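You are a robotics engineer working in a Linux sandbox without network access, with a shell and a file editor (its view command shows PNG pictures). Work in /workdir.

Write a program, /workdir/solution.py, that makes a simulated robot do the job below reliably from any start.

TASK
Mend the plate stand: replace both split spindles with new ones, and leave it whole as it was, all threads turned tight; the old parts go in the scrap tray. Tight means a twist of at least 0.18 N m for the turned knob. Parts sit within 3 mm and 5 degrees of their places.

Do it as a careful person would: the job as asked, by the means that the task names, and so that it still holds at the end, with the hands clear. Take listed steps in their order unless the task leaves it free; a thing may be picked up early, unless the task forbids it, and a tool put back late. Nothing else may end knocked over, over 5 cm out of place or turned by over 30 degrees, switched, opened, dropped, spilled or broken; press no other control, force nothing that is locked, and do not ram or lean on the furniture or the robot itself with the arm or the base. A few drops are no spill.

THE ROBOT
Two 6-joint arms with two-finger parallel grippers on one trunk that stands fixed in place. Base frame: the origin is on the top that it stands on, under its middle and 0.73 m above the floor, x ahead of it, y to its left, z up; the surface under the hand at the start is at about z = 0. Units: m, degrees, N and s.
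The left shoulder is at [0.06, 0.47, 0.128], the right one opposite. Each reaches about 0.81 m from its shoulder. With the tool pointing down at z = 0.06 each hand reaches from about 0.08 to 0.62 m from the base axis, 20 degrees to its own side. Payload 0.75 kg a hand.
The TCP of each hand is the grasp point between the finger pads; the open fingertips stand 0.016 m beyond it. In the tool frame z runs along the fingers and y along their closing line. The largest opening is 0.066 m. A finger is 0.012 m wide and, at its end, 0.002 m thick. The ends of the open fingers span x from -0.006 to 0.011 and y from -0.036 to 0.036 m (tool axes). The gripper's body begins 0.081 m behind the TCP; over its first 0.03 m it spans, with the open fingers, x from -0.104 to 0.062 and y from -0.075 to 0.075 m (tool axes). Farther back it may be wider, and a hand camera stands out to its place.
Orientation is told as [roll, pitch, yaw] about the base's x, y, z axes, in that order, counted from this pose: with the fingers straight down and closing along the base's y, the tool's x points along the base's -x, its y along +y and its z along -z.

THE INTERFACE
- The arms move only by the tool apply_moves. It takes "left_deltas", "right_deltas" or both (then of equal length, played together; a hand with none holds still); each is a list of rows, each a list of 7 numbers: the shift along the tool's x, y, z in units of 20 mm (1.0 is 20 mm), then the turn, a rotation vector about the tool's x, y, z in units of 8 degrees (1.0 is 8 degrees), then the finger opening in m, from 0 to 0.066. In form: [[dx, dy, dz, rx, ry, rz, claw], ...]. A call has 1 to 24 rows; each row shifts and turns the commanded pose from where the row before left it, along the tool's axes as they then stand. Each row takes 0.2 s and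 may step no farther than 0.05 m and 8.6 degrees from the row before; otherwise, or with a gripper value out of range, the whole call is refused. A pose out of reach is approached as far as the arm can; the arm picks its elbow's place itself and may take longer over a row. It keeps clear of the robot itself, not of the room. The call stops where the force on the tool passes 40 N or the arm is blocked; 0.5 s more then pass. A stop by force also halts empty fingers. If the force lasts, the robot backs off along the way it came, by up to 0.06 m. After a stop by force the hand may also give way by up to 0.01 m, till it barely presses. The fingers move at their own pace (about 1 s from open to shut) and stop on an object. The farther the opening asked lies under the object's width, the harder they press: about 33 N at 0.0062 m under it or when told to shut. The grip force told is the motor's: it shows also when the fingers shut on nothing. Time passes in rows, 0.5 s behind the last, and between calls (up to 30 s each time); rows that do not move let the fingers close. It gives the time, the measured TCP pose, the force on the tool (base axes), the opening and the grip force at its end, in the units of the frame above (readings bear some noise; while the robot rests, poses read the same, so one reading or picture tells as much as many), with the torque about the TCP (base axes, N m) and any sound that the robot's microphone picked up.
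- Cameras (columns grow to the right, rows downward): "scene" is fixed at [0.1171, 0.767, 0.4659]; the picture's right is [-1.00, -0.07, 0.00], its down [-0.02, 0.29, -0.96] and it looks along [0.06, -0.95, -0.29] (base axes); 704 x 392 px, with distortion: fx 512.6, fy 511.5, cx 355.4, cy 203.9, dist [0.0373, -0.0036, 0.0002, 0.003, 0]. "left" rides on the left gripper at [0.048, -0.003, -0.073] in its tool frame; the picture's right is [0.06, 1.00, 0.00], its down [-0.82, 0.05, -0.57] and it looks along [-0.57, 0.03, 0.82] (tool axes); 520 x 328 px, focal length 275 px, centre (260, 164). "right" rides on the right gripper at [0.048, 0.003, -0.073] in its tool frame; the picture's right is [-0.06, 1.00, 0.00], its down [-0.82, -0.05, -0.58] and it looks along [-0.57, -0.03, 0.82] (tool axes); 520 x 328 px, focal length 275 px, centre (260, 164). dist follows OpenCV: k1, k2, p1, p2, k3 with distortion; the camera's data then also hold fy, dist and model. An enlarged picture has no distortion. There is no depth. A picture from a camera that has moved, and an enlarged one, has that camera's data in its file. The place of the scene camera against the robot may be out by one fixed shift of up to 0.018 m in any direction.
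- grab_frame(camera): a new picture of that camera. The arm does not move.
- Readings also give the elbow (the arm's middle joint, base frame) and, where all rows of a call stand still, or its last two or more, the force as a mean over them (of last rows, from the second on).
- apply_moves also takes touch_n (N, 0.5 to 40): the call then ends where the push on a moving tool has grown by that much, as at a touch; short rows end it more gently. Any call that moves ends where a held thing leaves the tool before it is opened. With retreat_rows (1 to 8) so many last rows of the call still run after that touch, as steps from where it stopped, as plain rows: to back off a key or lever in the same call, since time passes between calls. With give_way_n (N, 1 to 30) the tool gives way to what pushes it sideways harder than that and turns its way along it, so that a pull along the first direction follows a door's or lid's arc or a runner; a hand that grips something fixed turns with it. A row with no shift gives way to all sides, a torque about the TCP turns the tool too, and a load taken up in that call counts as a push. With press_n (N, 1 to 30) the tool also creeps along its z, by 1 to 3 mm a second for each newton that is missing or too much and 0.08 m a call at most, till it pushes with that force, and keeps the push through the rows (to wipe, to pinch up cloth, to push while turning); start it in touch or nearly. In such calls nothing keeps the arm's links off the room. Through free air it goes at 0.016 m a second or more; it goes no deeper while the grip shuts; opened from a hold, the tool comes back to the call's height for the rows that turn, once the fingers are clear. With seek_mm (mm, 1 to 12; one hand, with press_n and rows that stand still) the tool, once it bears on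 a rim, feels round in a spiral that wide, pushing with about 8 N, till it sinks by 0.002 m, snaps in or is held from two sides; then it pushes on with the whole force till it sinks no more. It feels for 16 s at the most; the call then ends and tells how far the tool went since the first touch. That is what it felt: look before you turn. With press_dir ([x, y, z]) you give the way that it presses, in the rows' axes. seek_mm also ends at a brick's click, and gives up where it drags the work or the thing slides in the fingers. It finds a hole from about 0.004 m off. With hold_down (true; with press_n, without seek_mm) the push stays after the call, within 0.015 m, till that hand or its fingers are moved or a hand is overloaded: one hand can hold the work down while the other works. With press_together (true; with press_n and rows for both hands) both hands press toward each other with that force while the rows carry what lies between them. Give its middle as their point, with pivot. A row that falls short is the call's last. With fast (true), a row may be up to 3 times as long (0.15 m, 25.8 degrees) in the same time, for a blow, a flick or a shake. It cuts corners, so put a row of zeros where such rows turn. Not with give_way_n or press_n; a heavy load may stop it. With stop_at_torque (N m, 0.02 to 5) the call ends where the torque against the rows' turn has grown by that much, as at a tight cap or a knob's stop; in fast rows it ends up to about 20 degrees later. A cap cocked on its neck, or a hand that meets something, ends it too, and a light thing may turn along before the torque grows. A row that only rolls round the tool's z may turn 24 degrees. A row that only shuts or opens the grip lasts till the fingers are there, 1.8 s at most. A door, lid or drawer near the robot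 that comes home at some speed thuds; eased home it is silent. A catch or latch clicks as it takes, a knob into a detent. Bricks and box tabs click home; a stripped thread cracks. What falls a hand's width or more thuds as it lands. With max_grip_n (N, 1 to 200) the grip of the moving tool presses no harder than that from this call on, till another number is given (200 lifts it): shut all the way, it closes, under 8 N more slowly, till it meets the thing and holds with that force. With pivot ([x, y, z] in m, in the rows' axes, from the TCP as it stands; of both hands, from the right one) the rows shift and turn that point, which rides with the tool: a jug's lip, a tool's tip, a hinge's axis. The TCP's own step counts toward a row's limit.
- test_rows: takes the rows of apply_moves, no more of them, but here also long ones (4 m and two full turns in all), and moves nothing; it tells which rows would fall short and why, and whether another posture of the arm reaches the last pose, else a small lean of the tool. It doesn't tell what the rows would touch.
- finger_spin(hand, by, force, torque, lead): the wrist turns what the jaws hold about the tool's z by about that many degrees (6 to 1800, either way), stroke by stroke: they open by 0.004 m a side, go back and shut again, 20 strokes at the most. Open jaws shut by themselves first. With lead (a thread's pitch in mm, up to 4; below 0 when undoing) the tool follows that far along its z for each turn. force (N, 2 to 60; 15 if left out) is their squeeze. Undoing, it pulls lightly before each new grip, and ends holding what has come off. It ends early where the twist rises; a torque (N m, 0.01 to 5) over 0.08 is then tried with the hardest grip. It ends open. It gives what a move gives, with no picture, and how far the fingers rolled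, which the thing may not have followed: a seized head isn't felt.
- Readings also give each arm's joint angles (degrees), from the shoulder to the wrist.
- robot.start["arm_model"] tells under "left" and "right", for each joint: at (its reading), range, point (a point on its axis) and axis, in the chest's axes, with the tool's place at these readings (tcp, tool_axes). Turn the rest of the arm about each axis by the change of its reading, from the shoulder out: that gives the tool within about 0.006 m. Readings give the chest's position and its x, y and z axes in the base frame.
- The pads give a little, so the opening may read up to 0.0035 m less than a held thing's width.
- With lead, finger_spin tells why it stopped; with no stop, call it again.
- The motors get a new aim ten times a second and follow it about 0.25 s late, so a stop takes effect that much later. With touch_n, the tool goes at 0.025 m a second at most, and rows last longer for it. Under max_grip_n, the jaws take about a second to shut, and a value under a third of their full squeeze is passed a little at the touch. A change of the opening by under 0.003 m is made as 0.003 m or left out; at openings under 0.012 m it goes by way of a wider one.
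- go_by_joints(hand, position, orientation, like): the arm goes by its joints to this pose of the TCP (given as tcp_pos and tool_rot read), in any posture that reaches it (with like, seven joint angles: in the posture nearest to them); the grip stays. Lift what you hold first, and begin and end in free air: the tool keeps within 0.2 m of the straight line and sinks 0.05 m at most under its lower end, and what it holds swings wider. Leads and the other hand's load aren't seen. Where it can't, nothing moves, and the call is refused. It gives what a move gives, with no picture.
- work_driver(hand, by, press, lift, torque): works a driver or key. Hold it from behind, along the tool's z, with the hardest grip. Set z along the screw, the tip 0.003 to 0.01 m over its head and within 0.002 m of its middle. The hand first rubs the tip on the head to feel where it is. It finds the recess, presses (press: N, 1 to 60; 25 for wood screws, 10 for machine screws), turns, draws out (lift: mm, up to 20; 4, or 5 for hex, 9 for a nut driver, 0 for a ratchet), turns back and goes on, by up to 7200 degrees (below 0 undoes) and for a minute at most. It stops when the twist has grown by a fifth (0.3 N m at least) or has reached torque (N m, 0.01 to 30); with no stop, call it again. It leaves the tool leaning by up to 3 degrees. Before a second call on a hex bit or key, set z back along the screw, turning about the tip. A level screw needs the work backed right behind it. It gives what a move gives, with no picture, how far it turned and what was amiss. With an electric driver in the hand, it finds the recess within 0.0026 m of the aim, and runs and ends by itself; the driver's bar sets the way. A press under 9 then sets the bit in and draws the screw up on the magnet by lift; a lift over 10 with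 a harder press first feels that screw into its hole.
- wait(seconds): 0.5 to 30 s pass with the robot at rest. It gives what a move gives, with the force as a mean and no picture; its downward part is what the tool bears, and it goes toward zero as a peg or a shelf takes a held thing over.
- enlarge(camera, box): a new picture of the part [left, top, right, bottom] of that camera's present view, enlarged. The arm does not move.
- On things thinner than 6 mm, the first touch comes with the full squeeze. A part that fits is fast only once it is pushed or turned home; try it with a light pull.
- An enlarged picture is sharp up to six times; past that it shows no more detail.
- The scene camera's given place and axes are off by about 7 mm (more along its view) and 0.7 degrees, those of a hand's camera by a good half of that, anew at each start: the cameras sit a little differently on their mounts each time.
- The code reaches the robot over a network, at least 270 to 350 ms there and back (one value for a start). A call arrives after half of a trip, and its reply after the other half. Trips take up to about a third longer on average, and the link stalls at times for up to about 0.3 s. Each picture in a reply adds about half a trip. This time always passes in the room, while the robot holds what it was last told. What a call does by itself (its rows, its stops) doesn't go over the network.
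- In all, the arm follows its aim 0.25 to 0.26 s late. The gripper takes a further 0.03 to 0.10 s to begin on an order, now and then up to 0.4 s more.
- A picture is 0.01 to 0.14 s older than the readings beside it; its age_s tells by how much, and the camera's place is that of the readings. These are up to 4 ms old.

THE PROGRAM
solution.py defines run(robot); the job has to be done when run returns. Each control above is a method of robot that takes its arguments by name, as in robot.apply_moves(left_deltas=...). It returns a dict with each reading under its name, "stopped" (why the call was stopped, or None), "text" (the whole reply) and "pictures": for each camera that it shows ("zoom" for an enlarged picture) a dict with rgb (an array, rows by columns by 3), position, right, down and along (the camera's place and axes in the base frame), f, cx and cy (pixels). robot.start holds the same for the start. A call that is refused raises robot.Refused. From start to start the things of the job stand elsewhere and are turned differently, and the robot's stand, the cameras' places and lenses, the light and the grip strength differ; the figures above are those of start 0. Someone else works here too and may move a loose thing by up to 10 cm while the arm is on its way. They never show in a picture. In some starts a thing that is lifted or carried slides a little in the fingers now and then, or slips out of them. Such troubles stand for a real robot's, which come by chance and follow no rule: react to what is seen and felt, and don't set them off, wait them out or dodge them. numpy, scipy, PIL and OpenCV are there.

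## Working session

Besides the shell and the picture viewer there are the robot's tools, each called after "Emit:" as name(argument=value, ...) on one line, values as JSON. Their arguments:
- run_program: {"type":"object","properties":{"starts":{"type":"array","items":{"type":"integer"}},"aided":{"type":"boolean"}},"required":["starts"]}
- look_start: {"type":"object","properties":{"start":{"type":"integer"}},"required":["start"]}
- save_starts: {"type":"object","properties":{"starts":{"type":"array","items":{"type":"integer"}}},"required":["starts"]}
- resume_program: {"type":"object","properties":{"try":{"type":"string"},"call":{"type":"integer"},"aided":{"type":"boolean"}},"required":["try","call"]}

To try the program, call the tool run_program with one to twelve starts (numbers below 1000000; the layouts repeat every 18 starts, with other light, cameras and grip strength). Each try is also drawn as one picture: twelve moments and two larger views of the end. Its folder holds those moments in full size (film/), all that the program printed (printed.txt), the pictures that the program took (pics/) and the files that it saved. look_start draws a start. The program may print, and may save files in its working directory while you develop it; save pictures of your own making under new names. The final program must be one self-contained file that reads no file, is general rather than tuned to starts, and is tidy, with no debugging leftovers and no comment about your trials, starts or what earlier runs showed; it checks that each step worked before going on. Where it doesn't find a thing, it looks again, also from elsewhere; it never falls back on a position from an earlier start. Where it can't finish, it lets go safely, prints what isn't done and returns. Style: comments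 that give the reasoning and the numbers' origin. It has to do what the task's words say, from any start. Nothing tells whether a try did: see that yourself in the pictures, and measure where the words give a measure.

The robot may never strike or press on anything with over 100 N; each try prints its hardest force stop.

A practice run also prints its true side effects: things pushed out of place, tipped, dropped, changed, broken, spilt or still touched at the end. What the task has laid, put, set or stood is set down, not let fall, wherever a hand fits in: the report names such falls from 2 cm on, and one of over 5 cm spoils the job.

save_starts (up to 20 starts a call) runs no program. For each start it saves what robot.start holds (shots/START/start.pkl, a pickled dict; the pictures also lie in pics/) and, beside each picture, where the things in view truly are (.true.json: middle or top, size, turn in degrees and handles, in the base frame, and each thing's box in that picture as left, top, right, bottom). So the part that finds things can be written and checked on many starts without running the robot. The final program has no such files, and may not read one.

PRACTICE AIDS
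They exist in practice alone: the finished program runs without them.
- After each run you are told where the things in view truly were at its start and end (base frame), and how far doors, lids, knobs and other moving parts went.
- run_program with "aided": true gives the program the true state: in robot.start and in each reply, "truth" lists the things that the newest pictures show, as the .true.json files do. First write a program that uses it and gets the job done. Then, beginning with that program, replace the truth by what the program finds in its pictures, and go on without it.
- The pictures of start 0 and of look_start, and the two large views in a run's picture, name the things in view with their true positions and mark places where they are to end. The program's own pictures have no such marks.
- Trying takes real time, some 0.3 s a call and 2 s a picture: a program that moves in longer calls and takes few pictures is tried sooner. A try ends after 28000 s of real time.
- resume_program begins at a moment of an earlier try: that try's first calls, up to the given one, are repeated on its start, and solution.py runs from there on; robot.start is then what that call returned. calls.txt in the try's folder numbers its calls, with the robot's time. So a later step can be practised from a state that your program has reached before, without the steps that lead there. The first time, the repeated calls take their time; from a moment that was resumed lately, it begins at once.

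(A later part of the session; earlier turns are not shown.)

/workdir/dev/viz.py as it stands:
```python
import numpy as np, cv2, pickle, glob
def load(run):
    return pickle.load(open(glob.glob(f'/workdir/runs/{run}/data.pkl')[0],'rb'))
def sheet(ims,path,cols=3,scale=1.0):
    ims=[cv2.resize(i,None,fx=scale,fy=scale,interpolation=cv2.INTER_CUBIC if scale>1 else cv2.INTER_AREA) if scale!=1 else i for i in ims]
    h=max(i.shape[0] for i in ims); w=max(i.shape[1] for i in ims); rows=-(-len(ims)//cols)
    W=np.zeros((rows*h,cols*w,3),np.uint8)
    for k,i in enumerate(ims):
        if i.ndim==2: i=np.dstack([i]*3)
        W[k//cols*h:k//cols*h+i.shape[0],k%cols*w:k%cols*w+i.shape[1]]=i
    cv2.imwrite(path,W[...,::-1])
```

```bash
cd /workdir; cat dev/src/f_world.py
```

```text
# ---------------------------------------------------------------- the world

ON_TABLE = np.array([1, 1, 0, 0, 0, 1])             # a thing that stands on the table can only slide and turn
NUDGED = spread(0.7, 0.3) * ON_TABLE                # what a touch may do to a light thing on the table
SHIFTED = spread((1, 0.3, 1), (0.7, 3, 0.7))        # and to a thing in the fingers, in the tool's axes
SEATED = spread(0.4, 0.3)                           # the play of a part in its place
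WALLS = 0.585                                       # a wall may stand this far to the side, just past a shoulder
GOOD, POOR = 0.4, 0.24                              # scores that bear a pose out, and that speak against it


def seat_at(x, z):
    """A place in the stand's front row."""
    return pose(np.array([x, ROW_Y, z]) * MM)


class World:
    """The robot, its cameras and the things."""

    def __init__(self, robot):
        self.robot, self.filter, self.rng = robot, Filter(), np.random.default_rng(0)
        self.arms = [Arm(self, name) for name in ("left", "right")]
        self.scene = Frame(self.filter, None, camera_pose(robot.start["pictures"]["scene"]), spread(10, 1))
        self.things, self.tables, self.overviews = [], {}, 0
        self.floor = 0.27               # until the tall things have been found, all below their tops counts as taken
        self.stand = self.add("plate stand", STAND)
        self.rail = self.add("top rail", RAIL, self.stand, seat_at(0, RAIL_Z))
        self.knobs = [self.add("knob", KNOB, self.stand, seat_at(x, KNOB_Z)) for x in POST_X]
        self.row = [self.add("old spindle", SPINDLE, self.stand, seat_at(x, SEAT_Z)) for x in HOLE_X]
        self.tray, self.block = self.add("scrap tray", TRAY), self.add("spindle block", BLOCK)
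        self.spares = [self.add("new spindle", SPINDLE, self.block, pose(np.array(p) * MM)) for p in SPARE_PLACES]
        self.leaflet = self.add("leaflet", LEAFLET)
        self.tally = np.zeros((len(self.row), 2))       # dark and sound wood seen on each spindle of the row
        # The robot's own fixtures as balls: the arms' pedestals, and a pole that leans back from the origin.
        self.fixtures = np.array([(0.06, y, z, 0.11 - z / 4) for y in (-0.47, 0.47) for z in (0, 0.06, 0.12)]
                                 + [(0, 0, 0.01, 0.045)] + [(-0.35 * z, 0, z, 0.025) for z in np.arange(0.03, 0.7, 0.03)])

    def add(self, name, shape, parent=None, place=None):
        thing = Thing(self.filter, name, **shape)
        self.things.append(thing)
        if parent:
            thing.put(parent, place, SEATED)
            thing.placed = True
        else:
            thing.lost = (0.25, 0, 0), 0.52, np.pi      # anywhere that the arms can get to
        return thing

    @property
    def loose(self):
        """The things that stand on the table or are in a hand."""
        return [t for t in self.things if not isinstance(t.parent, Thing)]

    @property
    def known(self):
        return [t for thing in self.loose if thing.placed for t in self.riders(thing)]

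    def riders(self, thing):
        """The thing and all that stands on it."""
        return [thing] + [t for t in self.things if t.parent is thing and t.placed]

    def other(self, arm):
        return self.arms[1 - self.arms.index(arm)]

    def read(self, reply):
        for arm in self.arms:
            arm.read(reply)

    def check_grips(self):
        for arm in self.arms:
            if arm.held and arm.gap < 0.004:
                thing, arm.held = arm.held, None
                thing.attach(None)
                # A part that had not yet left its seat may have sunk back into it.
                thing.placed = min(t.distance(thing.marks()).min() for t in (self.stand, self.block)) < 1 * MM
                thing.loosen(spread((1, 1, 8), 1))
                thing.lost = self.around(thing, 0.25)
                raise Slipped(f"the {thing.name} slipped out of the {arm.name} hand")

    @staticmethod
    def around(thing, reach=0.15):
        """Where to search for a thing that somebody may have moved by 0.1 m. One that isn't round is
        taken to have turned by less than a quarter turn, so that the rail's ends are not mixed up."""
        return thing.lost or ((*thing.middle[:2], yaw_of(thing.T)), reach, np.pi / (2 if len(thing.boxes) else 1))

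    def clearance(self, arm, q, gap, load=(), ignore=()):
        """The room around each of the arm's balls at the true joint angles `q`."""
        balls = arm.balls(q, gap, load)
        points, radii = balls[..., :3], balls[..., 3]
        room = points[..., 2] + 2 * MM                  # fingertips may brush the table
        room -= self.floor * (np.linalg.norm(points - arm.base.p, axis=-1) > 0.25)
        room = np.minimum(room, WALLS - abs(points[..., 1]))
        low, high = points.reshape(-1, 3).min(0) - 0.15, points.reshape(-1, 3).max(0) + 0.15
        for thing in self.known:
            if thing is not arm.held and thing not in ignore:
                corners = apply(thing.T, thing.corners())
                near = ((points > corners.min(0) - 0.1) & (points < corners.max(0) + 0.1)).all(-1)
                room[near] = np.minimum(room[near], thing.distance(points[near]))
        other = self.other(arm)
        obstacles = np.vstack([self.fixtures, other.balls(other.q_true, other.gap) + [0, 0, 0, 0.015]])
        for ball in obstacles[((obstacles[:, :3] > low) & (obstacles[:, :3] < high)).all(1)]:
            room = np.minimum(room, np.linalg.norm(points - ball[:3], axis=-1) - ball[3])
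        return room - radii

    # ---- looking

    def view(self, arm=None, picture=None):
        """A picture from an arm's camera or else the scene camera, taken with both arms at rest."""
        name = arm.name if arm else "scene"
        if picture is None:
            for each in self.arms:
                each.rest()
            picture = self.robot.grab_frame(camera=name)["pictures"][name]
        view = View(picture, arm.camera if arm else self.scene)
        view.balls = np.vstack([self.fixtures] + [a.balls(a.q_true, a.gap) for a in self.arms if a is not arm])
        if arm:
            if not arm.calibrated and self.overviews <= 4:  # a finger may have stood before something dark
                arm.calibrated = calibrate_camera(view, arm.tool, arm.gap, self.rng) > 0.5
                LOG('calibrated', arm.name, arm.calibrated, arm.camera.local[:3, 3] * 1000)
                view.T = arm.camera.T
            view.mask_fingers(arm.T, arm.gap)
        view.table = self.tables[name] = view.table_colour(self.known, self.tables.get(name))
        return view

    def fit(self, view, things):
        if things:
            fit_edges(view, [t for thing in things for t in self.riders(thing)], self.known, self.rng)

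    def judge(self, view, thing):
        """How well the picture bears out a thing's pose; NaN if too little of it should show."""
        count, score = view.agreement(self.riders(thing), self.known)
        whole = view.visible(apply(thing.T, thing.core), set(self.known) - {thing}).mean() > 0.7
        if count < (20 if whole else 45):
            return np.nan
        return score * count / (count + 5) * (1.4 if thing is self.tray else 1)     # its edges are rounded

    def examine(self, view):
        """Refine all that is known from a picture. What doesn't show where it should is left out of that,
        and other poses are tried for it."""
        for thing in (self.tray, self.leaflet):         # their shapes are too rough to bear on the cameras
            thing.loosen(NUDGED)
        before, trusted = self.filter.save(), [t for t in self.loose if t.placed and not t.lost]
        self.fit(view, trusted)
        doubtful = [t for t in self.loose if t.lost or t.placed and self.judge(view, t) < GOOD]
        if set(doubtful) & set(trusted):
            self.filter.restore(before)
            self.fit(view, [t for t in trusted if t not in doubtful])
        for thing in doubtful:
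            if thing.parent and thing.parent is view.camera.parent:
                # A hand's own camera sees what it holds end-on, where a wrong guess may fit best.
                before = self.filter.save()
                self.fit(view, [thing])
                if self.judge(view, thing) < POOR:
                    self.filter.restore(before)
            else:
                self.reconsider(view, thing)
        for counts, spindle in zip(self.tally, self.row):
            if spindle.parent is self.stand and not self.stand.lost and view.table is not None:
                counts += view.paints_on(spindle, self.known)[:, [DARK, WOOD]].sum(0)

    def trials(self, view, thing):
        """Fit a thing from several guesses. Gives a score and the filter's state for each."""
        before, placed, results = self.filter.save(), thing.placed, []
        others = [t for t in self.known if t not in self.riders(thing)]

        def attempt(bonus):
            self.fit(view, [thing])
            score = self.judge(view, thing)
            if bonus == 0:                              # a pose from the search must have the paint too
                paints = np.concatenate([view.paints_on(t, others)[:, t.paint] for t in self.riders(thing)])
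                score *= min(1, paints.sum() / (0.65 * len(paints) + 0.5))
            if score == score:
                results.append((score + bonus, score, self.filter.save()))
            self.filter.restore(before)

        thing.placed = True
        if placed:
            attempt(0.02 if thing.lost else 0.08)
            for times in (2, 5):
                if thing.parent:
                    thing.loosen(times * SHIFTED, thing.parent.T)
                else:
                    thing.loosen(times * spread(2, 1) * ON_TABLE)
                attempt(0.02)
        if not thing.parent and view.table is not None and (thing.lost or max(results, default=[1])[0] < GOOD + 0.08):
            for T, rest in search(view, self.riders(thing), others, *self.around(thing), self.rng):
                thing.put(view.camera, inv(view.camera.T) @ T, spread(5, 3))
                thing.attach(None)
                thing.lay(rest)
                attempt(0)
        thing.placed = placed
        return [result[1:] for result in sorted(results, key=lambda r: -r[0])]

    def reconsider(self, view, thing):
        """Take the best of the trials. A new place on the table counts once a second picture bears it
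        out; till then it is kept apart from all else that is known."""
        before, marks = self.filter.save(), thing.marks()
        trials = self.trials(view, thing)
        if not trials:
            return
        score, state = trials[0]
        self.filter.restore(state)
        T, jump = thing.T, np.linalg.norm(thing.marks()[:, None] - marks, axis=2).min(1).max()
        same = thing.parent or thing.placed and jump < (0.07 if thing.lost else 0.02)
        LOG('reconsider', thing.name, bool(thing.lost), np.array([t[0] for t in trials]), jump)
        if same and score > (GOOD if thing.lost and not thing.parent else POOR):
            thing.lost = None
            return
        self.filter.restore(before)
        if score > GOOD or np.isfinite(self.judge(view, thing)):
            thing.lost = self.around(thing)
        if score > GOOD:
            thing.put(None, T, spread(15, 4) * ON_TABLE)
            thing.placed = True

    def look(self, arm=None, *needed):
        """Take a picture in. The `needed` things, or what they stand on, must turn out to be in place."""
        view = self.view(arm)
        self.examine(view)
        for thing in needed:
            if thing.lost or isinstance(thing.parent, Thing) and thing.parent.lost:
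                raise Trouble(f"the {thing.name} is not where it was")
        return view

    def vantages(self, arm, targets, distance, elevation, count):
        """Free tool poses from which the arm's camera faces one of the targets, within the given ranges
        of distance (m) and elevation (degrees). Each comes with an empty view from there."""
        n, rng, other = 12000, self.rng, self.other(arm)
        bearing = turn(2, rng.uniform(-np.pi, np.pi, n)) @ turn(1, -rng.uniform(*elevation, n) * DEG)
        # The target goes above the picture's middle, where the fingers leave most free.
        R = (bearing @ turn(1, -np.pi / 2) @ turn(2, rng.uniform(-np.pi, np.pi, n))
             @ turn(1, rng.normal(0, 8 * DEG, n)) @ turn(0, rng.uniform(-21 * DEG, 0, n)))
        cameras = pose(rng.choice(targets, n) + bearing[..., 0] * rng.uniform(*distance, (n, 1)), R)
        tools = cameras @ inv(arm.camera.local)
        free = np.flatnonzero(arm.slack(arm.solve(tools)) > 3 * DEG)[:10 * count]
        free = free[arm.room(tools[free], arm.grip, arm.load()).min(1) > 0.025][:count]
        view = View(dict(rgb=np.zeros((328, 520, 3), np.uint8), f=275, cx=260, cy=164), arm.camera)
        view.mask_fingers(arm.T, arm.grip)
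        view.balls = np.vstack([self.fixtures, other.balls(other.q_true, other.gap)])
        for k in free:
            view.T = cameras[k]
            yield tools[k], view

    def overlook(self, arm, targets, farthest):
        """Look down on as many of the targets as will go into one picture, from above all that stands."""
        self.other(arm).withdraw()
        arm.rest(0 if arm.held else OPEN)
        known, top = self.known, []
        for T, view in self.vantages(arm, targets, (0.3, farthest), (45, 90), 250):
            near = np.linalg.norm(targets - view.T[:3, 3], axis=1) < farthest + 0.05
            top.append(((view.visible(targets, []) & near).mean() - (T[2, 3] < 0.26), T, view.T))
        if not top:
            raise Trouble(f"the {arm.name} hand finds no place to look from")
        top = sorted(top, key=lambda o: -o[0])[:25]
        scores = []
        for score, T, view.T in top:
            scores.append(score + view.visible(targets, known).mean())
        arm.travel(top[np.argmax(scores)][1])
        self.overviews += 1
        return self.look(arm)

    def seek(self):
        """Look about, from one place after another, until nothing is lost. The errors of the arms
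        and cameras are known well enough after two such looks with each hand."""
        spots = np.mgrid[-28:78:2, -52:53:2, 2:3].reshape(3, -1).T * 0.01
        unseen, hands = np.ones(len(spots)), [arm for arm in self.arms if not arm.held]
        for attempt in range(12):
            lost = [t for t in self.loose if t.lost and not t.parent]
            if self.overviews >= 4 and not lost:
                break
            targets = []
            for thing in lost:
                centre, reach, _ = thing.lost
                interest = unseen * np.exp(-((spots[:, :2] - centre[:2])**2).sum(1) / (0.6 * reach)**2)
                targets.append(self.rng.choice(spots, 25 if thing.placed else 60, p=interest / interest.sum()))
            for thing in [t for t in (*lost, self.stand) if t.placed]:      # the stand tells where the camera is
                around = self.rng.choice(thing.marks(), 80 if thing.lost else 30)
                targets.append(around + unit(around - thing.middle) * 0.005)
            small = any(t in self.knobs for t in lost)
            view = self.overlook(hands[attempt % len(hands)], np.vstack(targets), 0.38 if small else 0.6)
            unseen[view.visible(spots, self.known)] *= 0.3
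            if attempt % 4 == 0:
                self.look()
        self.leaflet.lost = None                        # it is only to be kept clear of, as far as it was seen

    def first_look(self):
        """Take in the pictures that come with the start."""
        pictures = self.robot.start["pictures"]
        for arm in self.arms:
            self.view(arm, pictures[arm.name])
        self.examine(self.view(picture=pictures["scene"]))

    def check_found(self):
        for thing in (self.stand, self.block, self.tray):
            if thing.lost:
                raise Trouble(f"the {thing.name} was not found")
        self.floor = 0
```

```bash
cd /workdir; sed -n 1,330p dev/src/g_job.py
```

```text
# ------------------------------------------------------------------ the job

def grasps(height, tilts, depth=3, offset=2):
    """Tool poses in a thing's frame, closing along its y on the point `height` mm up its z, which lies
    `depth` mm beyond the TCP. The pads' middle is 2 mm along the tool's x from the TCP."""
    return tool_pose(height * MM * Z, 0, np.array(tilts) * DEG) @ pose((-offset * MM, 0, -depth * MM))


class Handling:
    """How a part is taken: its width there, its equal poses, the holds on it and a liking for each
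    (in m of room). Steep holds are liked best, as they leave most room and a clear view."""

    def __init__(self, width, twins, holds):
        self.width, self.twins, self.holds = width, twins, np.concatenate(holds)
        self.gap = width + 0.016                        # 8 mm a side to come down with
        self.liking = -angle(self.holds[:, :3, 2], -Z) * 3 * MM


BOTH_WAYS = flat(0, 0, np.array([0, np.pi]))
KNOB_GRASP = grasps(20, [0], offset=0)              # on the axis, or turning it would swing the stand round
TURNING = Handling(0.029, spins(np.eye(4)), [KNOB_GRASP])
RIGHTING = Handling(0.029, spins(np.eye(4)), [KNOB_GRASP, grasps(20, [-55, -45, -35, 35, 45, 55], depth=6)])
RAIL_HOLDS = Handling(0.026, np.eye(4)[None], [way @ grasps(17, range(-45, 46, 5)) for way in BOTH_WAYS])
STANDING = Handling(0.013, spins(np.eye(4)), [grasps(128, range(-85, 86, 5))])
# A spindle on the table can be taken at either end, with the very fingertips.
FALLEN = Handling(0.013, spins(np.array([np.eye(4), pose(148 * MM * Z, turn(0, np.pi))]), 2),
                  [grasps(128, [*range(-85, -34, 5), *range(35, 86, 5)], depth=12, offset=3.5)])
# The thread, found by trial: 1 mm a turn, and it lets go of a knob 6 mm above the rail.
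PITCH, THREAD, STROKE = 1 * MM, 6 * MM, 270 * DEG
TIGHT = 0.18                                        # N m, from the task


class Job:
    def __init__(self, world):
        self.world, self.arms, self.stand = world, world.arms, world.stand
        self.sights = []                # the lines of sight from which the present part has been watched
        self.slid = np.eye(4)           # how far the stand has been slid, in its own frame
        self.laid = set()               # the spindles that have been let go in the tray
        self.holes = []                 # the places in the row that hold split spindles

    # ---- planning

    def merit(self, arm, tools, gap, ignore=()):
        """How well the arm can work at these tool poses and come down to them, in m of room; -1 if not at
        all. A stretched elbow or wrist turns the motors' scatter into millimetres, so it counts against."""
        q, least = np.nan_to_num(arm.solve(tools)), np.array([1.5, 4]) * MM
        room = arm.room(tools, gap, ignore=ignore)
        free = (room > least).all(-1)
        room[free] = np.minimum(room[free], arm.room(raised(tools[free], 0.06), gap, ignore=ignore))
        stretch = np.maximum(0, 80 - q[..., 2] / DEG)**2 / 400 + np.maximum(0, 35 - q[..., 4] / DEG)**2 / 200
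        return np.where((room > least).all(-1), np.minimum(room, (0.008, 0.025)) @ (0.7, 0.35) - stretch * MM, -1)

    def handling(self, thing, T):
        if thing is self.world.rail:
            return RAIL_HOLDS
        if thing in self.world.knobs:
            return TURNING if T[2, 2] > 0.7 else RIGHTING
        return STANDING if T[2, 2] > 0.7 else FALLEN

    def choose(self, thing, T, goals, liking=0):
        """The score, arm, twin and hold that do best both on the thing at the pose T and at one of the
        goals, each of which may come with a liking. The score is below -0.5 if nothing will do."""
        how, options = self.handling(thing, T), []
        for arm in self.arms:
            here = self.merit(arm, T @ how.twins @ how.holds[:, None], how.gap, [thing])
            there, able = np.full(len(here), -1.0), here.max(1) > -1
            there[able] = (self.merit(arm, goals @ how.holds[able, None], how.gap, [thing]) + liking).max(1)
            score = np.minimum(here.max(1), there) + 0.15 * (here.max(1) + there) + how.liking
            k = score.argmax()
            options.append((score[k], arm, how.twins[here[k].argmax()], how.holds[k]))
        return max(options, key=lambda o: o[0])

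    def merits_held(self, arm, goals):
        return self.merit(arm, goals @ inv(arm.held.local), arm.gap + 0.016, [arm.held])

    def best_goal(self, arm, goals, liking=0):
        """Of equal goals for what the arm holds, the one that suits it best."""
        score = self.merits_held(arm, goals) + liking
        if score.max() < -0.5:
            raise Trouble(f"the {arm.name} hand cannot take the {arm.held.name} where it has to go")
        return goals[score.argmax()]

    def elbow_room(self, thing, poses):
        """How far a thing on the table would be from all else at each of the poses."""
        world, cell = self.world, 0.005
        grid = np.mgrid[-30:150, -120:120, 3:4].reshape(3, -1).T * cell
        room = np.min([np.linalg.norm(grid - ball[:3], axis=1) - ball[3] for ball in world.fixtures if ball[2] < 0.1]
                      + [other.distance(grid, solid=True) for other in world.known
                         if other is not thing and other.parent is None], 0).reshape(180, 240)
        spots = np.round((thing.footprint() @ np.swapaxes(poses[:, :2, :3], 1, 2) + poses[:, None, :2, 3]) / cell).astype(int)
        return room[np.clip(spots[..., 0] + 30, 0, 179), np.clip(spots[..., 1] + 120, 0, 239)].min(1)

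    def free_places(self, thing, arm=None, rest=None):
        """Places in front of the robot to set a part down, with a liking for those well clear and near.
        If an arm holds the part, only those within its reach."""
        x, y, yaw = self.world.rng.uniform((0.1, -0.38, -np.pi), (0.38, 0.38, np.pi), (4000, 3)).T
        poses = flat(x, y, yaw) @ (thing.rests[0] if rest is None else rest)
        if arm:
            poses = poses[arm.slack(arm.solve(poses @ inv(thing.local))) > 2 * DEG]
        room = self.elbow_room(thing, poses)
        liking = 0.25 * np.minimum(room, 0.075) - 0.02 * np.linalg.norm(poses[:, :2, 3] - thing.p[:2], axis=1)
        keep = np.argsort(-liking if arm else -np.minimum(room, 0.025), kind="stable")[:400]
        keep = keep[room[keep] > 0.012]
        return poses[keep], liking[keep]

    # ---- handling

    def approach(self, arm, thing, grasp, gap):
        """Come down on a thing with open fingers, looking twice on the way."""
        arm.rest(gap)
        arm.travel(raised(thing.T @ grasp, 0.06))
        self.world.look(arm, thing)
        arm.line(raised(thing.T @ grasp, 0.034))
        self.world.look(arm, thing)
        arm.line(thing.T @ grasp, step=0.008)
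        arm.settle(thing.T @ grasp, 0.9 * MM, tries=4)

    def close_on(self, arm, thing, width):
        arm.rest(0)
        if not width - 0.0055 < arm.gap < width + 0.002:            # the pads give by up to 3.5 mm
            raise Trouble(f"the fingers missed the {thing.name}")

    def take_up(self, arm, thing):
        """Lift what the fingers have closed on, clear of any tenon or stud."""
        under = thing.parent
        thing.attach(arm.tool)
        arm.held = thing
        thing.loosen(spread(1, 1.5), arm.T)
        arm.line(raised(arm.T, 0.045 if thing is self.world.rail else 0.03), step=0.006)
        if under:
            under.loosen(NUDGED)

    def fetch(self, thing, goals, liking=0, relay=True):
        """Pick a thing up so that it can be taken to one of the goals. Returns the arm that has it.
        If no one hold will do, or a knob lies on its side, it goes by way of a place on the table."""
        for arm in self.arms:
            if arm.held is thing and not thing.lost and self.merits_held(arm, goals).max() > -0.5:
                return arm
        for arm in self.arms:
            if arm.held:
                self.set_down(arm)
            arm.withdraw()
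        if thing.lost:
            raise Trouble(f"the {thing.name} is not to be found")
        how, (score, arm, twin, hold) = self.handling(thing, thing.T), self.choose(thing, thing.T, goals, liking)
        if relay and (score < -0.5 or how is RIGHTING):
            places = np.array([T for T in self.free_places(thing)[0][:60] if self.choose(thing, T, goals)[0] > 0]).reshape(-1, 4, 4)
            if len(places):
                self.set_down(self.fetch(thing, places, relay=False), places)
                return self.fetch(thing, goals, liking, relay=False)
        if score < -0.5:
            raise Trouble(f"no hand can take the {thing.name} where it has to go")
        thing.attach(thing.parent, twin)
        self.approach(arm, thing, hold, how.gap)
        self.close_on(arm, thing, how.width)
        self.take_up(arm, thing)
        return arm

    def carry(self, arm, goal, height, *needed):
        """Bring what the arm holds to `height` above the goal, and see how it lies in the fingers."""
        arm.travel(raised(goal, height) @ inv(arm.held.local))
        arm.held.loosen(SHIFTED, arm.T)
        self.world.look(arm, *needed)

    def release(self, arm, parent, local, sigma):
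        thing, arm.held = arm.held, None
        thing.put(parent, local, sigma)
        thing.lost = None
        arm.rest(arm.gap + 0.016)
        arm.line(raised(arm.T, 0.045), step=0.012)

    def set_down(self, arm, places=None):
        """Put what the arm holds on a free part of the table, or on one of the given places. A spindle
        that is held too steeply to be laid flat is let go as low as the hand gets."""
        thing, liking = arm.held, 0
        if places is None:
            rests = [lying(6.5, 74, slope) for slope in (0, 15, 30, 45)] if len(thing.rests) == 1 and thing.lathes else [None]
            for rest in rests:
                places, liking = self.free_places(thing, arm, rest)
                if self.merits_held(arm, places).max(initial=-1) > -0.5:
                    break
            else:
                raise Trouble(f"no room on the table for the {thing.name}")
        goal = self.best_goal(arm, places, liking)
        self.carry(arm, goal, 0.04)
        if self.elbow_room(thing, goal[None])[0] < 0.004:
            raise Trouble(f"the place for the {thing.name} has been taken")
        arm.line(raised(goal, 3 * MM) @ inv(thing.local), step=0.01)
        arm.line(raised(goal, -2 * MM) @ inv(thing.local), step=0.003, touching=True)
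        place = flat(0, 0, yaw_of(thing.T)) @ thing.rests[0]
        place[:2, 3] = thing.p[:2]
        self.release(arm, None, place, spread(2, 1) * ON_TABLE)
        self.world.look(arm, thing)

    def watch(self, arm, spots, anew=False):
        """Look at what the arm holds and the `spots` where it is to enter: from the side with the other
        hand's camera, then with its own. Best is a clear view along the fingers' closing line, about which
        the thing may have swung. Another side is taken if asked, or if the pictures don't bear it out."""
        world, other, thing = self.world, self.world.other(arm), arm.held
        ring = (spots[:, None, None] + turn(2, np.arange(6))[:, None, :, 0] * 0.008 + np.outer((2 * MM, 0.012), Z)).reshape(-1, 3)
        for _ in range(3):
            if anew or not self.sights:
                other.rest(OPEN)
                options, target = [], spots.mean(0) + 0.015 * Z
                points, rest = np.vstack([ring, apply(thing.T, thing.core)]), set(world.known) - {thing}
                for T, view in world.vantages(other, [target], (0.14, 0.36), (8, 60), 200):
                    sight, distance = unit(target - view.T[:3, 3]), np.linalg.norm(target - view.T[:3, 3])
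                    near, far = np.split(view.visible(points, rest), [len(ring)])
                    score = 2.5 * near.mean() + far.mean() + 0.8 * abs(sight @ arm.T[:3, 1]) - 1.5 * distance - 0.5 * abs(sight[2])
                    options.append((score - sum(0.7 * max(0, sight @ old)**4 for old in self.sights), T, sight, near.mean()))
                if options:
                    _, T, sight, near = max(options, key=lambda o: o[0])
                    LOG('vantage', len(options), near, sight, abs(sight @ arm.T[:3, 1]))
                    self.sights.append(sight)
                    other.travel(T)
            thing.loosen(SHIFTED, arm.T)
            score = world.judge(world.look(other if self.sights else None, self.stand), thing)
            LOG('side', score)
            world.look(arm, self.stand)
            if score > GOOD:
                return
            anew = True
        if thing.lost:
            raise Trouble(f"it cannot be made out how the {thing.name} lies in the fingers")

    def fit_on(self, arm, seat, entry, mates, depth=0):
        """Lower what the arm holds until its `mates` (points in its frame) have gone into or over theirs,
        which they meet `entry` above the seat (a pose on the stand), then push it on down to `depth`.
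        A landing scatters by about 1 mm and the fits take 1.4 mm, so it may need a few."""
        thing, bias = arm.held, np.zeros(3)
        points = np.r_[mates, mates, [(thing.lo + thing.hi) / 2]]

        def over(height, aside=0 * Z, yaw=0):
            return pose(height * Z - bias + aside) @ self.stand.T @ seat @ flat(0, 0, yaw) @ inv(thing.local)

        def offsets():
            return apply(thing.T, mates) - apply(self.stand.T @ seat, mates)

        def watch(anew=False):
            self.watch(arm, apply(self.stand.T @ seat, mates + entry * Z), anew)

        self.sights = []
        self.carry(arm, self.stand.T @ seat, entry + 0.025, self.stand)
        for attempt in range(9):
            if arm.room(over(entry), arm.gap, ignore=[thing]).min() < -2 * MM:
                raise Trouble(f"the {thing.name} has swung too far in the fingers")
            arm.line(over(entry + 6 * MM))
            watch(attempt in (2, 4, 7))
            # After three misses the pictures may mislead a little, so points around are tried as well.
            aside = turn(2, 2.4 * attempt) @ X * MM * (attempt > 2)
            arm.settle(over(entry + 2.5 * MM, aside), 0.6 * MM, apply(thing.local, points))
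            before = offsets()
            arm.line(over(entry - 1 * MM, aside), touching=True)
            bias[:2] += 0.3 * (offsets() - before).mean(0)[:2]
            LOG('land', attempt, before.ravel() * 1000, offsets().ravel() * 1000)
            arm.line(over(entry - 5.5 * MM, aside), step=0.002, touching=True)
            self.stand.loosen(NUDGED)
            LOG('down', offsets().ravel() * 1000)
            if offsets()[:, 2].max() < entry - 2.5 * MM:        # the hand sank; did the thing, or only swing?
                watch()
                LOG('seen', offsets().ravel() * 1000)
                if offsets()[:, 2].max() < entry - 2.5 * MM and np.linalg.norm(offsets()[:, :2], axis=1).max() < 4 * MM:
                    break
            arm.line(raised(arm.T, 8 * MM), touching=True)
        else:
            raise Trouble(f"the {thing.name} does not go into its place")
        bias[:], stuck = 0, False
        for attempt in range(12):
            height = offsets()[:, 2].max()
            if height < depth + 2 * MM:
                return
            if stuck:                                           # on a ledge: rub it to and fro across the middle
                for k, side in itertools.product(range(3), (1, -1)):
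                    across = turn(2, (attempt / 2 + k) * np.pi / 3) @ X * 2 * MM * side
                    arm.line(over(max(height - 3 * MM, depth), across, 0.6 * DEG * side * (k > 0)), touching=True)
            arm.line(over(max(height - 7 * MM, depth - 1.5 * MM)), step=0.003, touching=True)
            self.stand.loosen(NUDGED)
            watch()
            stuck = offsets()[:, 2].max() > height - 2.5 * MM
            LOG('push', offsets().ravel() * 1000, stuck)
        raise Trouble(f"the {thing.name} does not go all the way down")

    # ---- the stand

    def knob_slack(self, stand, end):
        """For each arm, how far its joints keep from their limits straight above a knob, for a stack of
        poses of the stand."""
        p = (stand @ seat_at(POST_X[end], KNOB_Z) @ KNOB_GRASP[0])[..., :3, 3]
        return np.array([np.min([arm.slack(arm.solve(tool_pose(p + h * Z, heading(p - arm.base.p)))) for h in (0, 0.06)], 0)
                         for arm in self.arms])

    def slide_stand(self, goal):
        """Draw the stand along by its back rail, at the end that has farther to go."""
        stand, start = self.stand, self.stand.T
        along = flat(np.linspace(-110, 110, 11) * MM, 45.2 * MM, 0)
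        holds = (along[:, None, None] @ BOTH_WAYS[:, None] @ grasps(110, range(-30, 31, 10))).reshape(-1, 4, 4)
        way = np.linalg.norm((goal @ holds - start @ holds)[:, :3, 3], axis=1)
        liking = 0.02 * way / way.max() - 0.005 * angle(holds[:, :3, 2], -Z)
        options = []
        for arm in self.arms:
            arm.withdraw()
        for arm in self.arms:
            ends = np.minimum(self.merit(arm, start @ holds, 0.04), self.merit(arm, goal @ holds, 0.04, self.world.riders(stand)))
            ends[abs(arm.solve(start @ holds) - arm.solve(goal @ holds))[:, 5] > np.pi] = -1        # the wrist would wrap
            options.append(((ends + liking).max(), arm, holds[(ends + liking).argmax()]))
        score, arm, grasp = max(options, key=lambda o: o[0])
        if score < -0.5:
            raise Trouble("no hand can slide the plate stand")
        self.approach(arm, stand, grasp, 0.04)
        self.close_on(arm, stand, 0.024)
        arm.line(raised(goal @ grasp, 1 * MM), step=0.005, touching=True)
        arm.rest(0.044)
        stand.put(None, goal, spread(6, 3) * ON_TABLE)
        arm.line(raised(arm.T, 0.06))
        self.world.look(arm)
        self.world.seek()
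        self.slid = self.slid @ inv(start) @ stand.T

    def bring_in_reach(self):
        """A knob close to the trunk can't be turned from straight above. Then slide the stand, as
        little as will do."""
        for _ in range(4):
            stand = self.stand.T
            if all(self.knob_slack(stand, end).max() > 0.8 * DEG for end in (0, 1)):
                return
            x, y, yaw = self.world.rng.normal(size=(3, 8000)) * [[0.04], [0.025], [12 * DEG]]
            poses = flat(stand[0, 3] + x, stand[1, 3] + y, yaw_of(stand) + yaw)
            slack = np.min([self.knob_slack(poses, end).max(0) for end in (0, 1)], 0)
```

```bash
cd /workdir; sed -n 331,640p dev/src/g_job.py
```

```text
            feet = sum(np.linalg.norm(((poses - stand) @ [foot * MM, 0, 0, 1]), axis=1) for foot in POST_X)
            cost = feet + 3 * np.maximum(0, 0.03 - self.elbow_room(self.stand, poses)) + 2 * np.maximum(0, 2.2 * DEG - slack)
            LOG('slide', x[cost.argmin()], y[cost.argmin()], yaw[cost.argmin()] / DEG, cost.min(), feet[cost.argmin()])
            self.slide_stand(poses[cost.argmin()])
        raise Trouble("a knob stays out of reach")

    def slide_back(self):
        """Undo the sliding, if it took the stand more than half way to counting as out of place."""
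        for _ in range(3):
            distance, turned = apart(self.slid, np.eye(4))
            goal = self.stand.T @ inv(self.slid)
            LOG('slid', distance, turned / DEG)
            if distance < 0.03 and turned < 18 * DEG or self.elbow_room(self.stand, goal[None])[0] < 0.004:
                return
            self.slide_stand(goal)

    # ---- the knobs

    def stroke_start(self, arm, knob, way):
        """The tool's pose in the knob's frame from which a whole stroke can be made in that sense."""
        holds = inv(knob.T) @ spins(pose(knob.p), 72) @ KNOB_GRASP
        q = arm.solve(knob.T @ holds)
        if np.isnan(q).all():
            raise Trouble(f"the {arm.name} hand cannot reach the knob")
        return holds[np.nanargmin(abs(q[:, 5] + way * STROKE / 2))]

    def knob_height(self, knob):
        return (inv(self.stand.T) @ knob.T)[2, 3] - KNOB_Z * MM

    def grip_knob(self, end, way):
        """Close a hand on a knob that sits on its stud. Returns the arm."""
        self.bring_in_reach()
        knob, arm = self.world.knobs[end], self.arms[self.knob_slack(self.stand.T, end).argmax()]
        self.world.other(arm).withdraw()
        self.approach(arm, knob, self.stroke_start(arm, knob, way), TURNING.gap)
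        self.close_on(arm, knob, TURNING.width)
        return arm

    def regrip(self, arm, end, way, turned):
        """Let go, turn back and close on the knob again. The stand wanders with each stroke, so look.
        Returns the knob's height above the rail as seen."""
        knob = self.world.knobs[end]
        height = np.clip(self.knob_height(knob) - PITCH * turned / (2 * np.pi), 0, THREAD)
        knob.put(self.stand, raised(seat_at(POST_X[end], KNOB_Z), height), spread((0.3, 0.3, 0.7), 0.5))
        self.stand.loosen(spread(2.5, 1) * ON_TABLE, knob.T)
        arm.rest(OPEN)                                      # wide, so as not to catch a knob that has wandered
        arm.roll(-way * STROKE / 2 - arm.q_true[5])
        self.world.look(arm, knob)
        goal = knob.T @ self.stroke_start(arm, knob, way)
        LOG('regrip', self.knob_height(knob) * 1000, (arm.T[:3, 3] - goal[:3, 3]) * 1000, arm.torque[2])
        arm.settle(pose(goal[:3, 3], goal[:3, :3] @ turn(2, arm.q_true[5] - arm.solve(goal)[5])), 1.2 * MM, tries=3)
        self.close_on(arm, knob, TURNING.width)
        return self.knob_height(knob)

    def unscrew(self, end):
        """Eight strokes free a knob. It is lifted two strokes later, once it has been seen to rise."""
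        knob = self.world.knobs[end]
        if knob.parent is self.stand:
            arm = self.grip_knob(end, -1)
            for stroke in range(18):
                arm.roll(-STROKE)
                if self.regrip(arm, end, -1, -STROKE) > THREAD - PITCH and stroke >= 8:
                    break
            else:
                raise Trouble("a knob does not come up its thread")
            arm.roll(-STROKE)
            self.stand.loosen(spread(2.5, 1) * ON_TABLE, knob.T)
            self.take_up(arm, knob)
            self.world.look(arm, self.stand)
        self.put_aside(knob)

    def put_aside(self, thing):
        """See to it that a part lies on the table, where it is in nobody's way."""
        if thing.lost and not thing.parent:
            raise Trouble(f"the {thing.name} is not to be found")
        if thing.parent or self.elbow_room(thing, thing.T[None])[0] < -0.02:
            holder = next((arm for arm in self.arms if arm.held is thing), None)
            self.set_down(holder or self.fetch(thing, self.free_places(thing)[0], relay=False))

    def screw_on(self, end):
        knob, seat = self.world.knobs[end], seat_at(POST_X[end], KNOB_Z)
        if knob.parent is self.stand:
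            arm = self.grip_knob(end, 1)
        else:
            if not knob.parent:
                self.bring_in_reach()
            arm = self.fetch(knob, spins(self.stand.T @ seat))
            seats = spins(seat, 72)
            q = np.nan_to_num(arm.solve(self.stand.T @ seats @ inv(knob.local)), nan=9)
            self.fit_on(arm, seats[abs(q[:, 5] + STROKE / 2).argmin()], (STUD_Z - KNOB_Z) * MM, np.zeros((1, 3)), THREAD)
            arm.held, knob.lost = None, None
            knob.put(self.stand, raised(seat, THREAD), SEATED)
        self.run_down(arm, end)
        twist = self.tighten(arm, end)
        arm.rest(TURNING.gap)
        arm.line(raised(arm.T, 0.05))
        self.stand.loosen(spread(2.5, 1) * ON_TABLE, knob.T)
        self.world.look(arm, knob)
        if twist < TIGHT + 0.02:
            raise Trouble("a knob is not tight")

    def run_down(self, arm, end):
        """Turn a knob until the twist rises and it is seen on the rail. A seated knob is seen up to
        1.2 mm too high. The stop comes late and the pads may then ride off the knob, so the last strokes
        are slower. If it binds higher up it may be cocked, and is turned back."""
        for _ in range(20):
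            arm.line(raised(arm.T, -2 * MM), touching=True)
            start, height = arm.q[5], self.knob_height(self.world.knobs[end])
            free = arm.roll(STROKE, (23 if height > 2 * MM else 11.5) * DEG, stop_at_torque=0.12)
            if not free and height > 3.5 * MM:
                arm.roll(start - arm.q[5])
            if self.regrip(arm, end, 1, arm.q[5] - start) < 1.8 * MM and not free:
                return
        raise Trouble("a knob does not run down its thread")

    def tighten(self, arm, end):
        """Turn on in small steps, and return the twist reached. The wrist's own friction shows in the
        reading, so it is first measured with open fingers. One reading scatters by 0.04 N m, so it goes by
        the mean of three. The fingers slip at about 0.33 N m, which the thread bears."""
        def twists(count):
            for _ in range(count):
                arm.roll(4 * DEG)
                LOG('twist', arm.torque[2])
                yield arm.torque[2]

        arm.rest(TURNING.gap)
        idle = np.mean(list(twists(6))[1:])
        self.close_on(arm, self.world.knobs[end], TURNING.width)
        arm.line(raised(arm.T, -2 * MM), touching=True)
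        readings = []
        for twist in twists(25):
            readings.append(twist - idle)
            if np.sum(readings[-3:]) / 3 > TIGHT + 0.09:
                break
        LOG('tight', idle, np.array(readings))
        return np.convolve(readings, np.ones(3) / 3).max()

    # ---- the rail and the spindles

    def replace_rail(self):
        rail, seat = self.world.rail, seat_at(0, RAIL_Z)
        if rail.parent is not self.stand:
            arm = self.fetch(rail, (self.stand.T @ seat)[None])
            self.fit_on(arm, seat, (STUD_Z - RAIL_Z) * MM, np.outer(POST_X, X) * MM)
            self.release(arm, self.stand, seat, SEATED)

    def find_split(self):
        """The split spindles are dark and cracked where the others show sound wood."""
        world = self.world
        for attempt in range(5):
            dark = (world.tally[:, 0] + 1) / (world.tally.sum(1) + 2)
            order = np.argsort(dark)
            if dark[order[1]] < 0.3 and dark[order[2]] > 0.55:
                self.holes = sorted(order[2:])
                for hole in self.holes:
                    world.row[hole].paint = DARK
                return
            world.overlook(self.arms[attempt % 2], np.vstack([apply(t.T, t.core) + 0.008 * self.stand.T[:3, :3] @ -Y
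                                                              for t in world.row]), 0.45)
        raise Trouble("it is not clear which spindles are split")

    def tray_cover(self):
        """How wide a strip of the tray's red floor is covered. One spindle covers 13 mm, or half of that
        where it lies under a wall."""
        world, tray = self.world, self.world.tray
        floor = np.mgrid[-36:37, -50:51:10, 11:12].reshape(3, -1).T * MM
        arms = sorted(self.arms, key=lambda a: np.linalg.norm(a.base.p - tray.p))
        for attempt in range(4):
            view = world.overlook(arms[attempt // 3], apply(tray.T, floor[::7] * [1, 1.8, 1]), 0.45)
            points = apply(tray.T, floor)
            shown = view.visible(points, world.known)
            if shown.mean() > 0.85 and not tray.lost and view.table is not None:
                red = (view.colours(view.pixels(points[shown]) + 0.5) - view.table)[:, 0]
                LOG('cover', shown.mean(), (red < 0.35 * np.quantile(red, 0.8)).mean() * 73)
                return (red < 0.35 * np.quantile(red, 0.8)).mean() * 73 * MM
        raise Trouble("the inside of the scrap tray cannot be seen")

    def scrap(self, number):
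        """Lay a spindle in the tray: its far end on the floor, on the free side, the held end a little above."""
        world, tray, spindle = self.world, self.world.tray, self.world.row[self.holes[number]]
        inside = [t for t in world.row if t.parent is tray and t is not spindle]
        sought = spindle.lost and not spindle.parent        # it has been searched for on the table in vain
        if spindle.parent is not tray and not sought:
            sides = [-np.sign(inside[0].local[0, 3]) or 1] if inside else (-1, 1)
            options = list(itertools.product(sides, (-1, 1), (0, 9), (7, 13, 19)))
            poses = np.array([flat(side * 0.014, -way * 0.076, way * (90 + side * skew) * DEG) @ lying(11, 0, slope)
                              for side, way, skew, slope in options])
            liking = np.array([-0.1 * skew - 0.03 * (slope - 7)**2 for _, _, skew, slope in options]) * MM
            arm = self.fetch(spindle, spins(tray.T @ poses, 12), np.repeat(liking, 12))
            goal = inv(tray.T) @ self.best_goal(arm, spins(tray.T @ poses), np.repeat(liking, 48))
            self.carry(arm, tray.T @ goal, 0.05, tray)
            arm.line(tray.T @ goal @ inv(spindle.local), step=0.008)
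            self.release(arm, tray, goal, SEATED)
            self.laid.add(spindle)
            tray.loosen(NUDGED)
        # One spindle may hide the other. So it also counts if it was let go in the tray and lies nowhere around.
        spindle.placed = False
        if self.tray_cover() < (4 + 14 * number) * MM and not (sought and spindle in self.laid):
            spindle.attach(None)
            spindle.lost = world.around(spindle, 0.25)
            raise Trouble("an old spindle is not in the scrap tray")
        spindle.attach(tray)
        spindle.lost = None

    def pairing(self, spares, seats):
        """The score of putting these spindles into these seats in turn; the first narrows the way for the second."""
        saved, scores = self.world.filter.save(), []
        for spindle, seat in zip(spares, seats):
            scores.append(self.choose(spindle, spindle.T, spins(self.stand.T @ seat))[0])
            spindle.put(self.stand, seat, SEATED)
        self.world.filter.restore(saved)
        return min(scores) + 0.1 * sum(scores)

    def insert(self, number):
        world = self.world
        spares = [t for t in world.spares if t.parent is not self.stand]
        if len(spares) < 2 - number:
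            return
        seats = [seat_at(HOLE_X[hole], SEAT_Z) for hole in self.holes]
        seats = [seat for seat in seats if all(apart(t.T, self.stand.T @ seat)[0] > 0.01 for t in world.spares if t not in spares)]
        begun = [t for t in spares if t.parent is not world.block]
        for arm in self.arms:
            if not arm.held:
                arm.withdraw()
        spares, seats = max(itertools.product(itertools.permutations(begun or spares), itertools.permutations(seats)),
                            key=lambda option: self.pairing(*option))
        arm = self.fetch(spares[0], spins(self.stand.T @ seats[0]))
        seat = inv(self.stand.T) @ self.best_goal(arm, spins(self.stand.T @ seats[0]))
        self.fit_on(arm, seat, (BASE_Z - SEAT_Z) * MM, np.zeros((1, 3)))
        self.release(arm, self.stand, seat, SEATED)

    # ---- the whole

    def steps(self):
        """The job in its order: what each step is called, the step, and its arguments."""
        def both(name, step):
            return [(name.format(which), step, number) for number, which in enumerate(("first", "second"))]

        return [("find the stand, the new spindles and the scrap tray", self.world.check_found),
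                *both("unscrew the {} knob", self.unscrew),
                ("lift the top rail off", self.put_aside, self.world.rail),
                ("tell the split spindles from the sound ones", self.find_split),
                *both("lay the {} split spindle in the scrap tray", self.scrap),
                *both("put the {} new spindle in", self.insert),
                ("put the top rail back", self.replace_rail),
                *both("screw the {} knob on tight", self.screw_on),
                ("slide the stand back, if it was moved", self.slide_back)]

    def back_off(self):
        """After a mishap: open empty fingers, and lift each low hand clear of what it was at."""
        for arm in self.arms:
            with contextlib.suppress(Trouble):
                if not arm.held:
                    arm.rest(max(arm.grip, min(arm.gap + 0.016, OPEN)))
                if arm.T[2, 3] < 0.26 and arm.room(raised(arm.T, 0.05), arm.gap, ignore=self.world.things).min() > -0.01:
                    arm.line(raised(arm.T, 0.05), step=0.008, touching=True)

    def persist(self, step, *args):
        """Each step can be begun again from whatever state it was left in."""
        for tries_left in range(5, -1, -1):
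            try:
                self.world.seek()
                return step(*args)
            except Trouble as trouble:
                LOG('TROUBLE', step.__name__, trouble)
                self.back_off()
                if not tries_left:
                    raise

    def leave(self):
        """End with empty hands, out of the way. What can't be set down is let go as low as the hand gets."""
        for arm in self.arms:
            for _ in range(3):
                with contextlib.suppress(Trouble):
                    if arm.held:
                        self.set_down(arm)
                    arm.withdraw()
                    break
                self.back_off()
            if arm.held:
                with contextlib.suppress(Trouble):
                    arm.line(raised(arm.T, -arm.held.marks()[:, 2].min()), step=0.005, touching=True, touch_n=8)
                    self.release(arm, None, arm.held.T, SEATED)


def run(robot):
    job = Job(World(robot))
    todo = job.steps()
    try:
        job.world.first_look()
        while todo:
            LOG('STEP', todo[0][0])
            job.persist(*todo[0][1:])
            todo.pop(0)
    except Exception as trouble:        # whatever it was, the hands are still to let go safely
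        print(f"Stopped: {trouble}. Not done: " + "; ".join(step[0] for step in todo) + ".")
    job.leave()
```

```bash
cd /workdir; cat dev/dv.py; ls runs | tail -20; ls runs/046_start421 | head -50; du -sh runs; df -h . | tail -1
```

```text
"""dev-only helpers"""
import builtins
import numpy as np
np.set_printoptions(precision=2,suppress=True,linewidth=200)
CUR={'w':None}
def LOG(*a):
    w=CUR['w']; print(f"#{w.robot.n if w else 0}",*[(round(x,3) if isinstance(x,float) else x) for x in a],flush=True)
builtins.LOG=LOG
def quiet():
    import sys
    sys.stdout=sys.stderr=open('log.txt','w',buffering=1)
def say(*a):
    import sys
    print(*a); print(*a,file=sys.__stdout__,flush=True)
from core import *
import core
import pickle,time,glob,json,os,re,gzip,traceback
from viz import sheet
def draw(v,u,sc=2,col=(0,255,0),im=None):
    if im is None:
        im=cv2.resize(v.rgb,None,fx=sc,fy=sc,interpolation=cv2.INTER_CUBIC)
    for x in u: cv2.circle(im,tuple(np.round(((x+.5)*sc-.5)*4).astype(int).tolist()),3,col,-1,cv2.LINE_AA,2)
    return im
def tr(truth,name): return [t for t in truth if t['name']==name and 'centre' in t]
def TT(t): return flat(*t['centre'][:2],t['yaw']*DEG)
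def from_truth(w,truth):
    for name,th in(('plate stand',w.stand),('spindle block',w.block),('scrap tray',w.tray),('plate stand leaflet',w.leaflet)):
        if tr(truth,name) and not th.placed:
            t=tr(truth,name)[0]; th.put(None,TT(t)@(pose((0,-.097,0))@th.rests[0] if th is w.leaflet else np.eye(4)),spread(1,.5)*ON_TABLE); th.placed=True; th.lost=None
class Spy:
    """logs the calls, counts them"""
    def __init__(s,robot,n=0): s.r=robot; s.n=n; s.start=robot.start; s.Refused=robot.Refused; s.loud=False; s.truth=robot.start.get('truth'); s.hist=[]; s.alltruth={}; s.note(); s.t=0
    def note(s):
        for n in {t['name'] for t in s.truth or []}: s.alltruth[n]=tr(s.truth,n)
    def __getattr__(s,name):
        if name.startswith('__'): raise AttributeError(name)
        f=getattr(s.r,name)
        def g(**k):
            r=f(**k); s.n+=1; s.t=r.get('time_s',s.t)
            if r.get('truth'):
                s.truth=r['truth']; s.note()
                with open('truth.jsonl','a') as o: o.write(json.dumps([s.n,[(t['name'],t['centre'],t['yaw'],t['tilt']) for t in s.truth if 'centre' in t]])+'\n')
            extra=[l for l in r['text'].split('\n') if l and not any(l.startswith(x) for x in('stops so far','time_s','left_','right_','chest','left joints','right joints'))]
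            if name not in('grab_frame','enlarge'):
                h=k.get('hand') or('left' if 'left_deltas' in k else 'right')
                if s.loud or r.get('stopped') or extra:
                    o={a:b for a,b in k.items() if 'deltas' not in a and a!='hand'}
                    print(f"   #{s.n} {r.get('time_s')} {h} {o or ''}",r.get(h+'_tcp_pos'),'F',r.get(h+'_ft_force'),r.get(h+'_ft_torque'),'gap',r.get(h+'_finger_gap'),r.get(h+'_grip_force'),extra or r.get('stopped') or '',flush=True)
            return r
        return g
def dump(path,w,**more):
    r=w.robot; w.robot=None
    for a in w.arms: a.robot=None
    with gzip.open(path,'wb',1) as f: pickle.dump((w,r.n,more),f)
    w.robot=r
    for a in w.arms: a.robot=r
def load(path):
    with gzip.open(path,'rb') as f: return pickle.load(f)
def rundir(run): return glob.glob(f'/workdir/runs/{run}')[0]
def resume(robot,run,name):
    w,n,more=load(f'{rundir(run)}/{name}.gz'); w.robot=Spy(robot,n); CUR['w']=w
    for a in w.arms: a.robot=w.robot
    return w,more
def show(w,name):
    for t in tr(w.robot.truth,name): print('   truth',name,t['centre'],t['yaw'],t['tilt'],t['foot_top_z'])
NAMES={'plate stand':['plate stand'],'top rail':['top rail'],'knob':['turned knob'],'old spindle':['spindle','split spindle'],'new spindle':['spindle'],'spindle block':['spindle block'],'scrap tray':['scrap tray'],'leaflet':['plate stand leaflet']}
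def off_truth(w,t):
    c=[x for n in NAMES[t.name] for x in tr(w.robot.truth or [],n)]
    if not c: return None,None
    x=min(c,key=lambda x:np.linalg.norm(t.middle-x['centre'])); return np.array(x['centre'])-t.middle,x
def overlay(w,v,tag,sc=None):
    th=w.known; sc=sc or(1.5 if v.size[0]<600 else 1.15)
    im=draw(v,v.edges(th,th)[1] if th else [],sc=sc); cv2.putText(im,tag,(5,20),0,.7,(255,255,0),2); return im

def upgrade(w,v=None):
    """bring an old dump up to the present classes"""
    for t in w.things:
        if t.name=='spindle': t.name='old spindle'
        shape={'plate stand':STAND,'top rail':RAIL,'knob':KNOB,'old spindle':SPINDLE,'new spindle':SPINDLE,'spindle block':BLOCK,'scrap tray':TRAY,'leaflet':LEAFLET}[t.name]
        f=Thing(Filter(),t.name,**shape)
        if 'known' in t.__dict__: t.placed=t.__dict__.pop('known'); t.lost=None
        for k,x in f.__dict__.items():
            if k not in t.__dict__ or k in('rests','core','edged','boxes','hulls','lo','hi'): setattr(t,k,x)
    if not hasattr(w,'tally'):
        w.tally=np.zeros((4,2)); w.tables={}
        w.row[0].paint=w.row[2].paint=DARK
    if v is not None and not hasattr(v,'table'):
        v.table=v.table_colour(w.known,None)
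    return w
042_start302
043_start303
043_start304
043_start305
043_start306
043_start307
043_start308
043_start309
043_start310
043_start311
043_start312
043_start313
043_start314
045_start303
046_start420
046_start421
046_start422
046_start423
046_start424
046_start425
calls.txt
fail.gz
film
film.png
log.txt
o0000.jpg
o0006.jpg
o0007.jpg
o0013.jpg
o0018.jpg
o0024.jpg
o0032.jpg
o0035.jpg
o0041.jpg
o0046.jpg
o0051.jpg
o0056.jpg
o0061.jpg
o0066.jpg
o0071.jpg
o0076.jpg
o0081.jpg
o0088.jpg
o0091.jpg
o0097.jpg
o0103.jpg
o0106.jpg
o0116.jpg
o0121.jpg
o0126.jpg
o0132.jpg
o0137.jpg
o0143.jpg
o0148.jpg
o0153.jpg
o0158.jpg
o0163.jpg
o0166.jpg
o0172.jpg
o0178.jpg
o0181.jpg
o0189.jpg
o0195.jpg
o0200.jpg
o0203.jpg
o0220.jpg
o0221.jpg
o0228.jpg
o0234.jpg
pics
11G	runs
/dev/vda        252G   13G   69G  16% /
```

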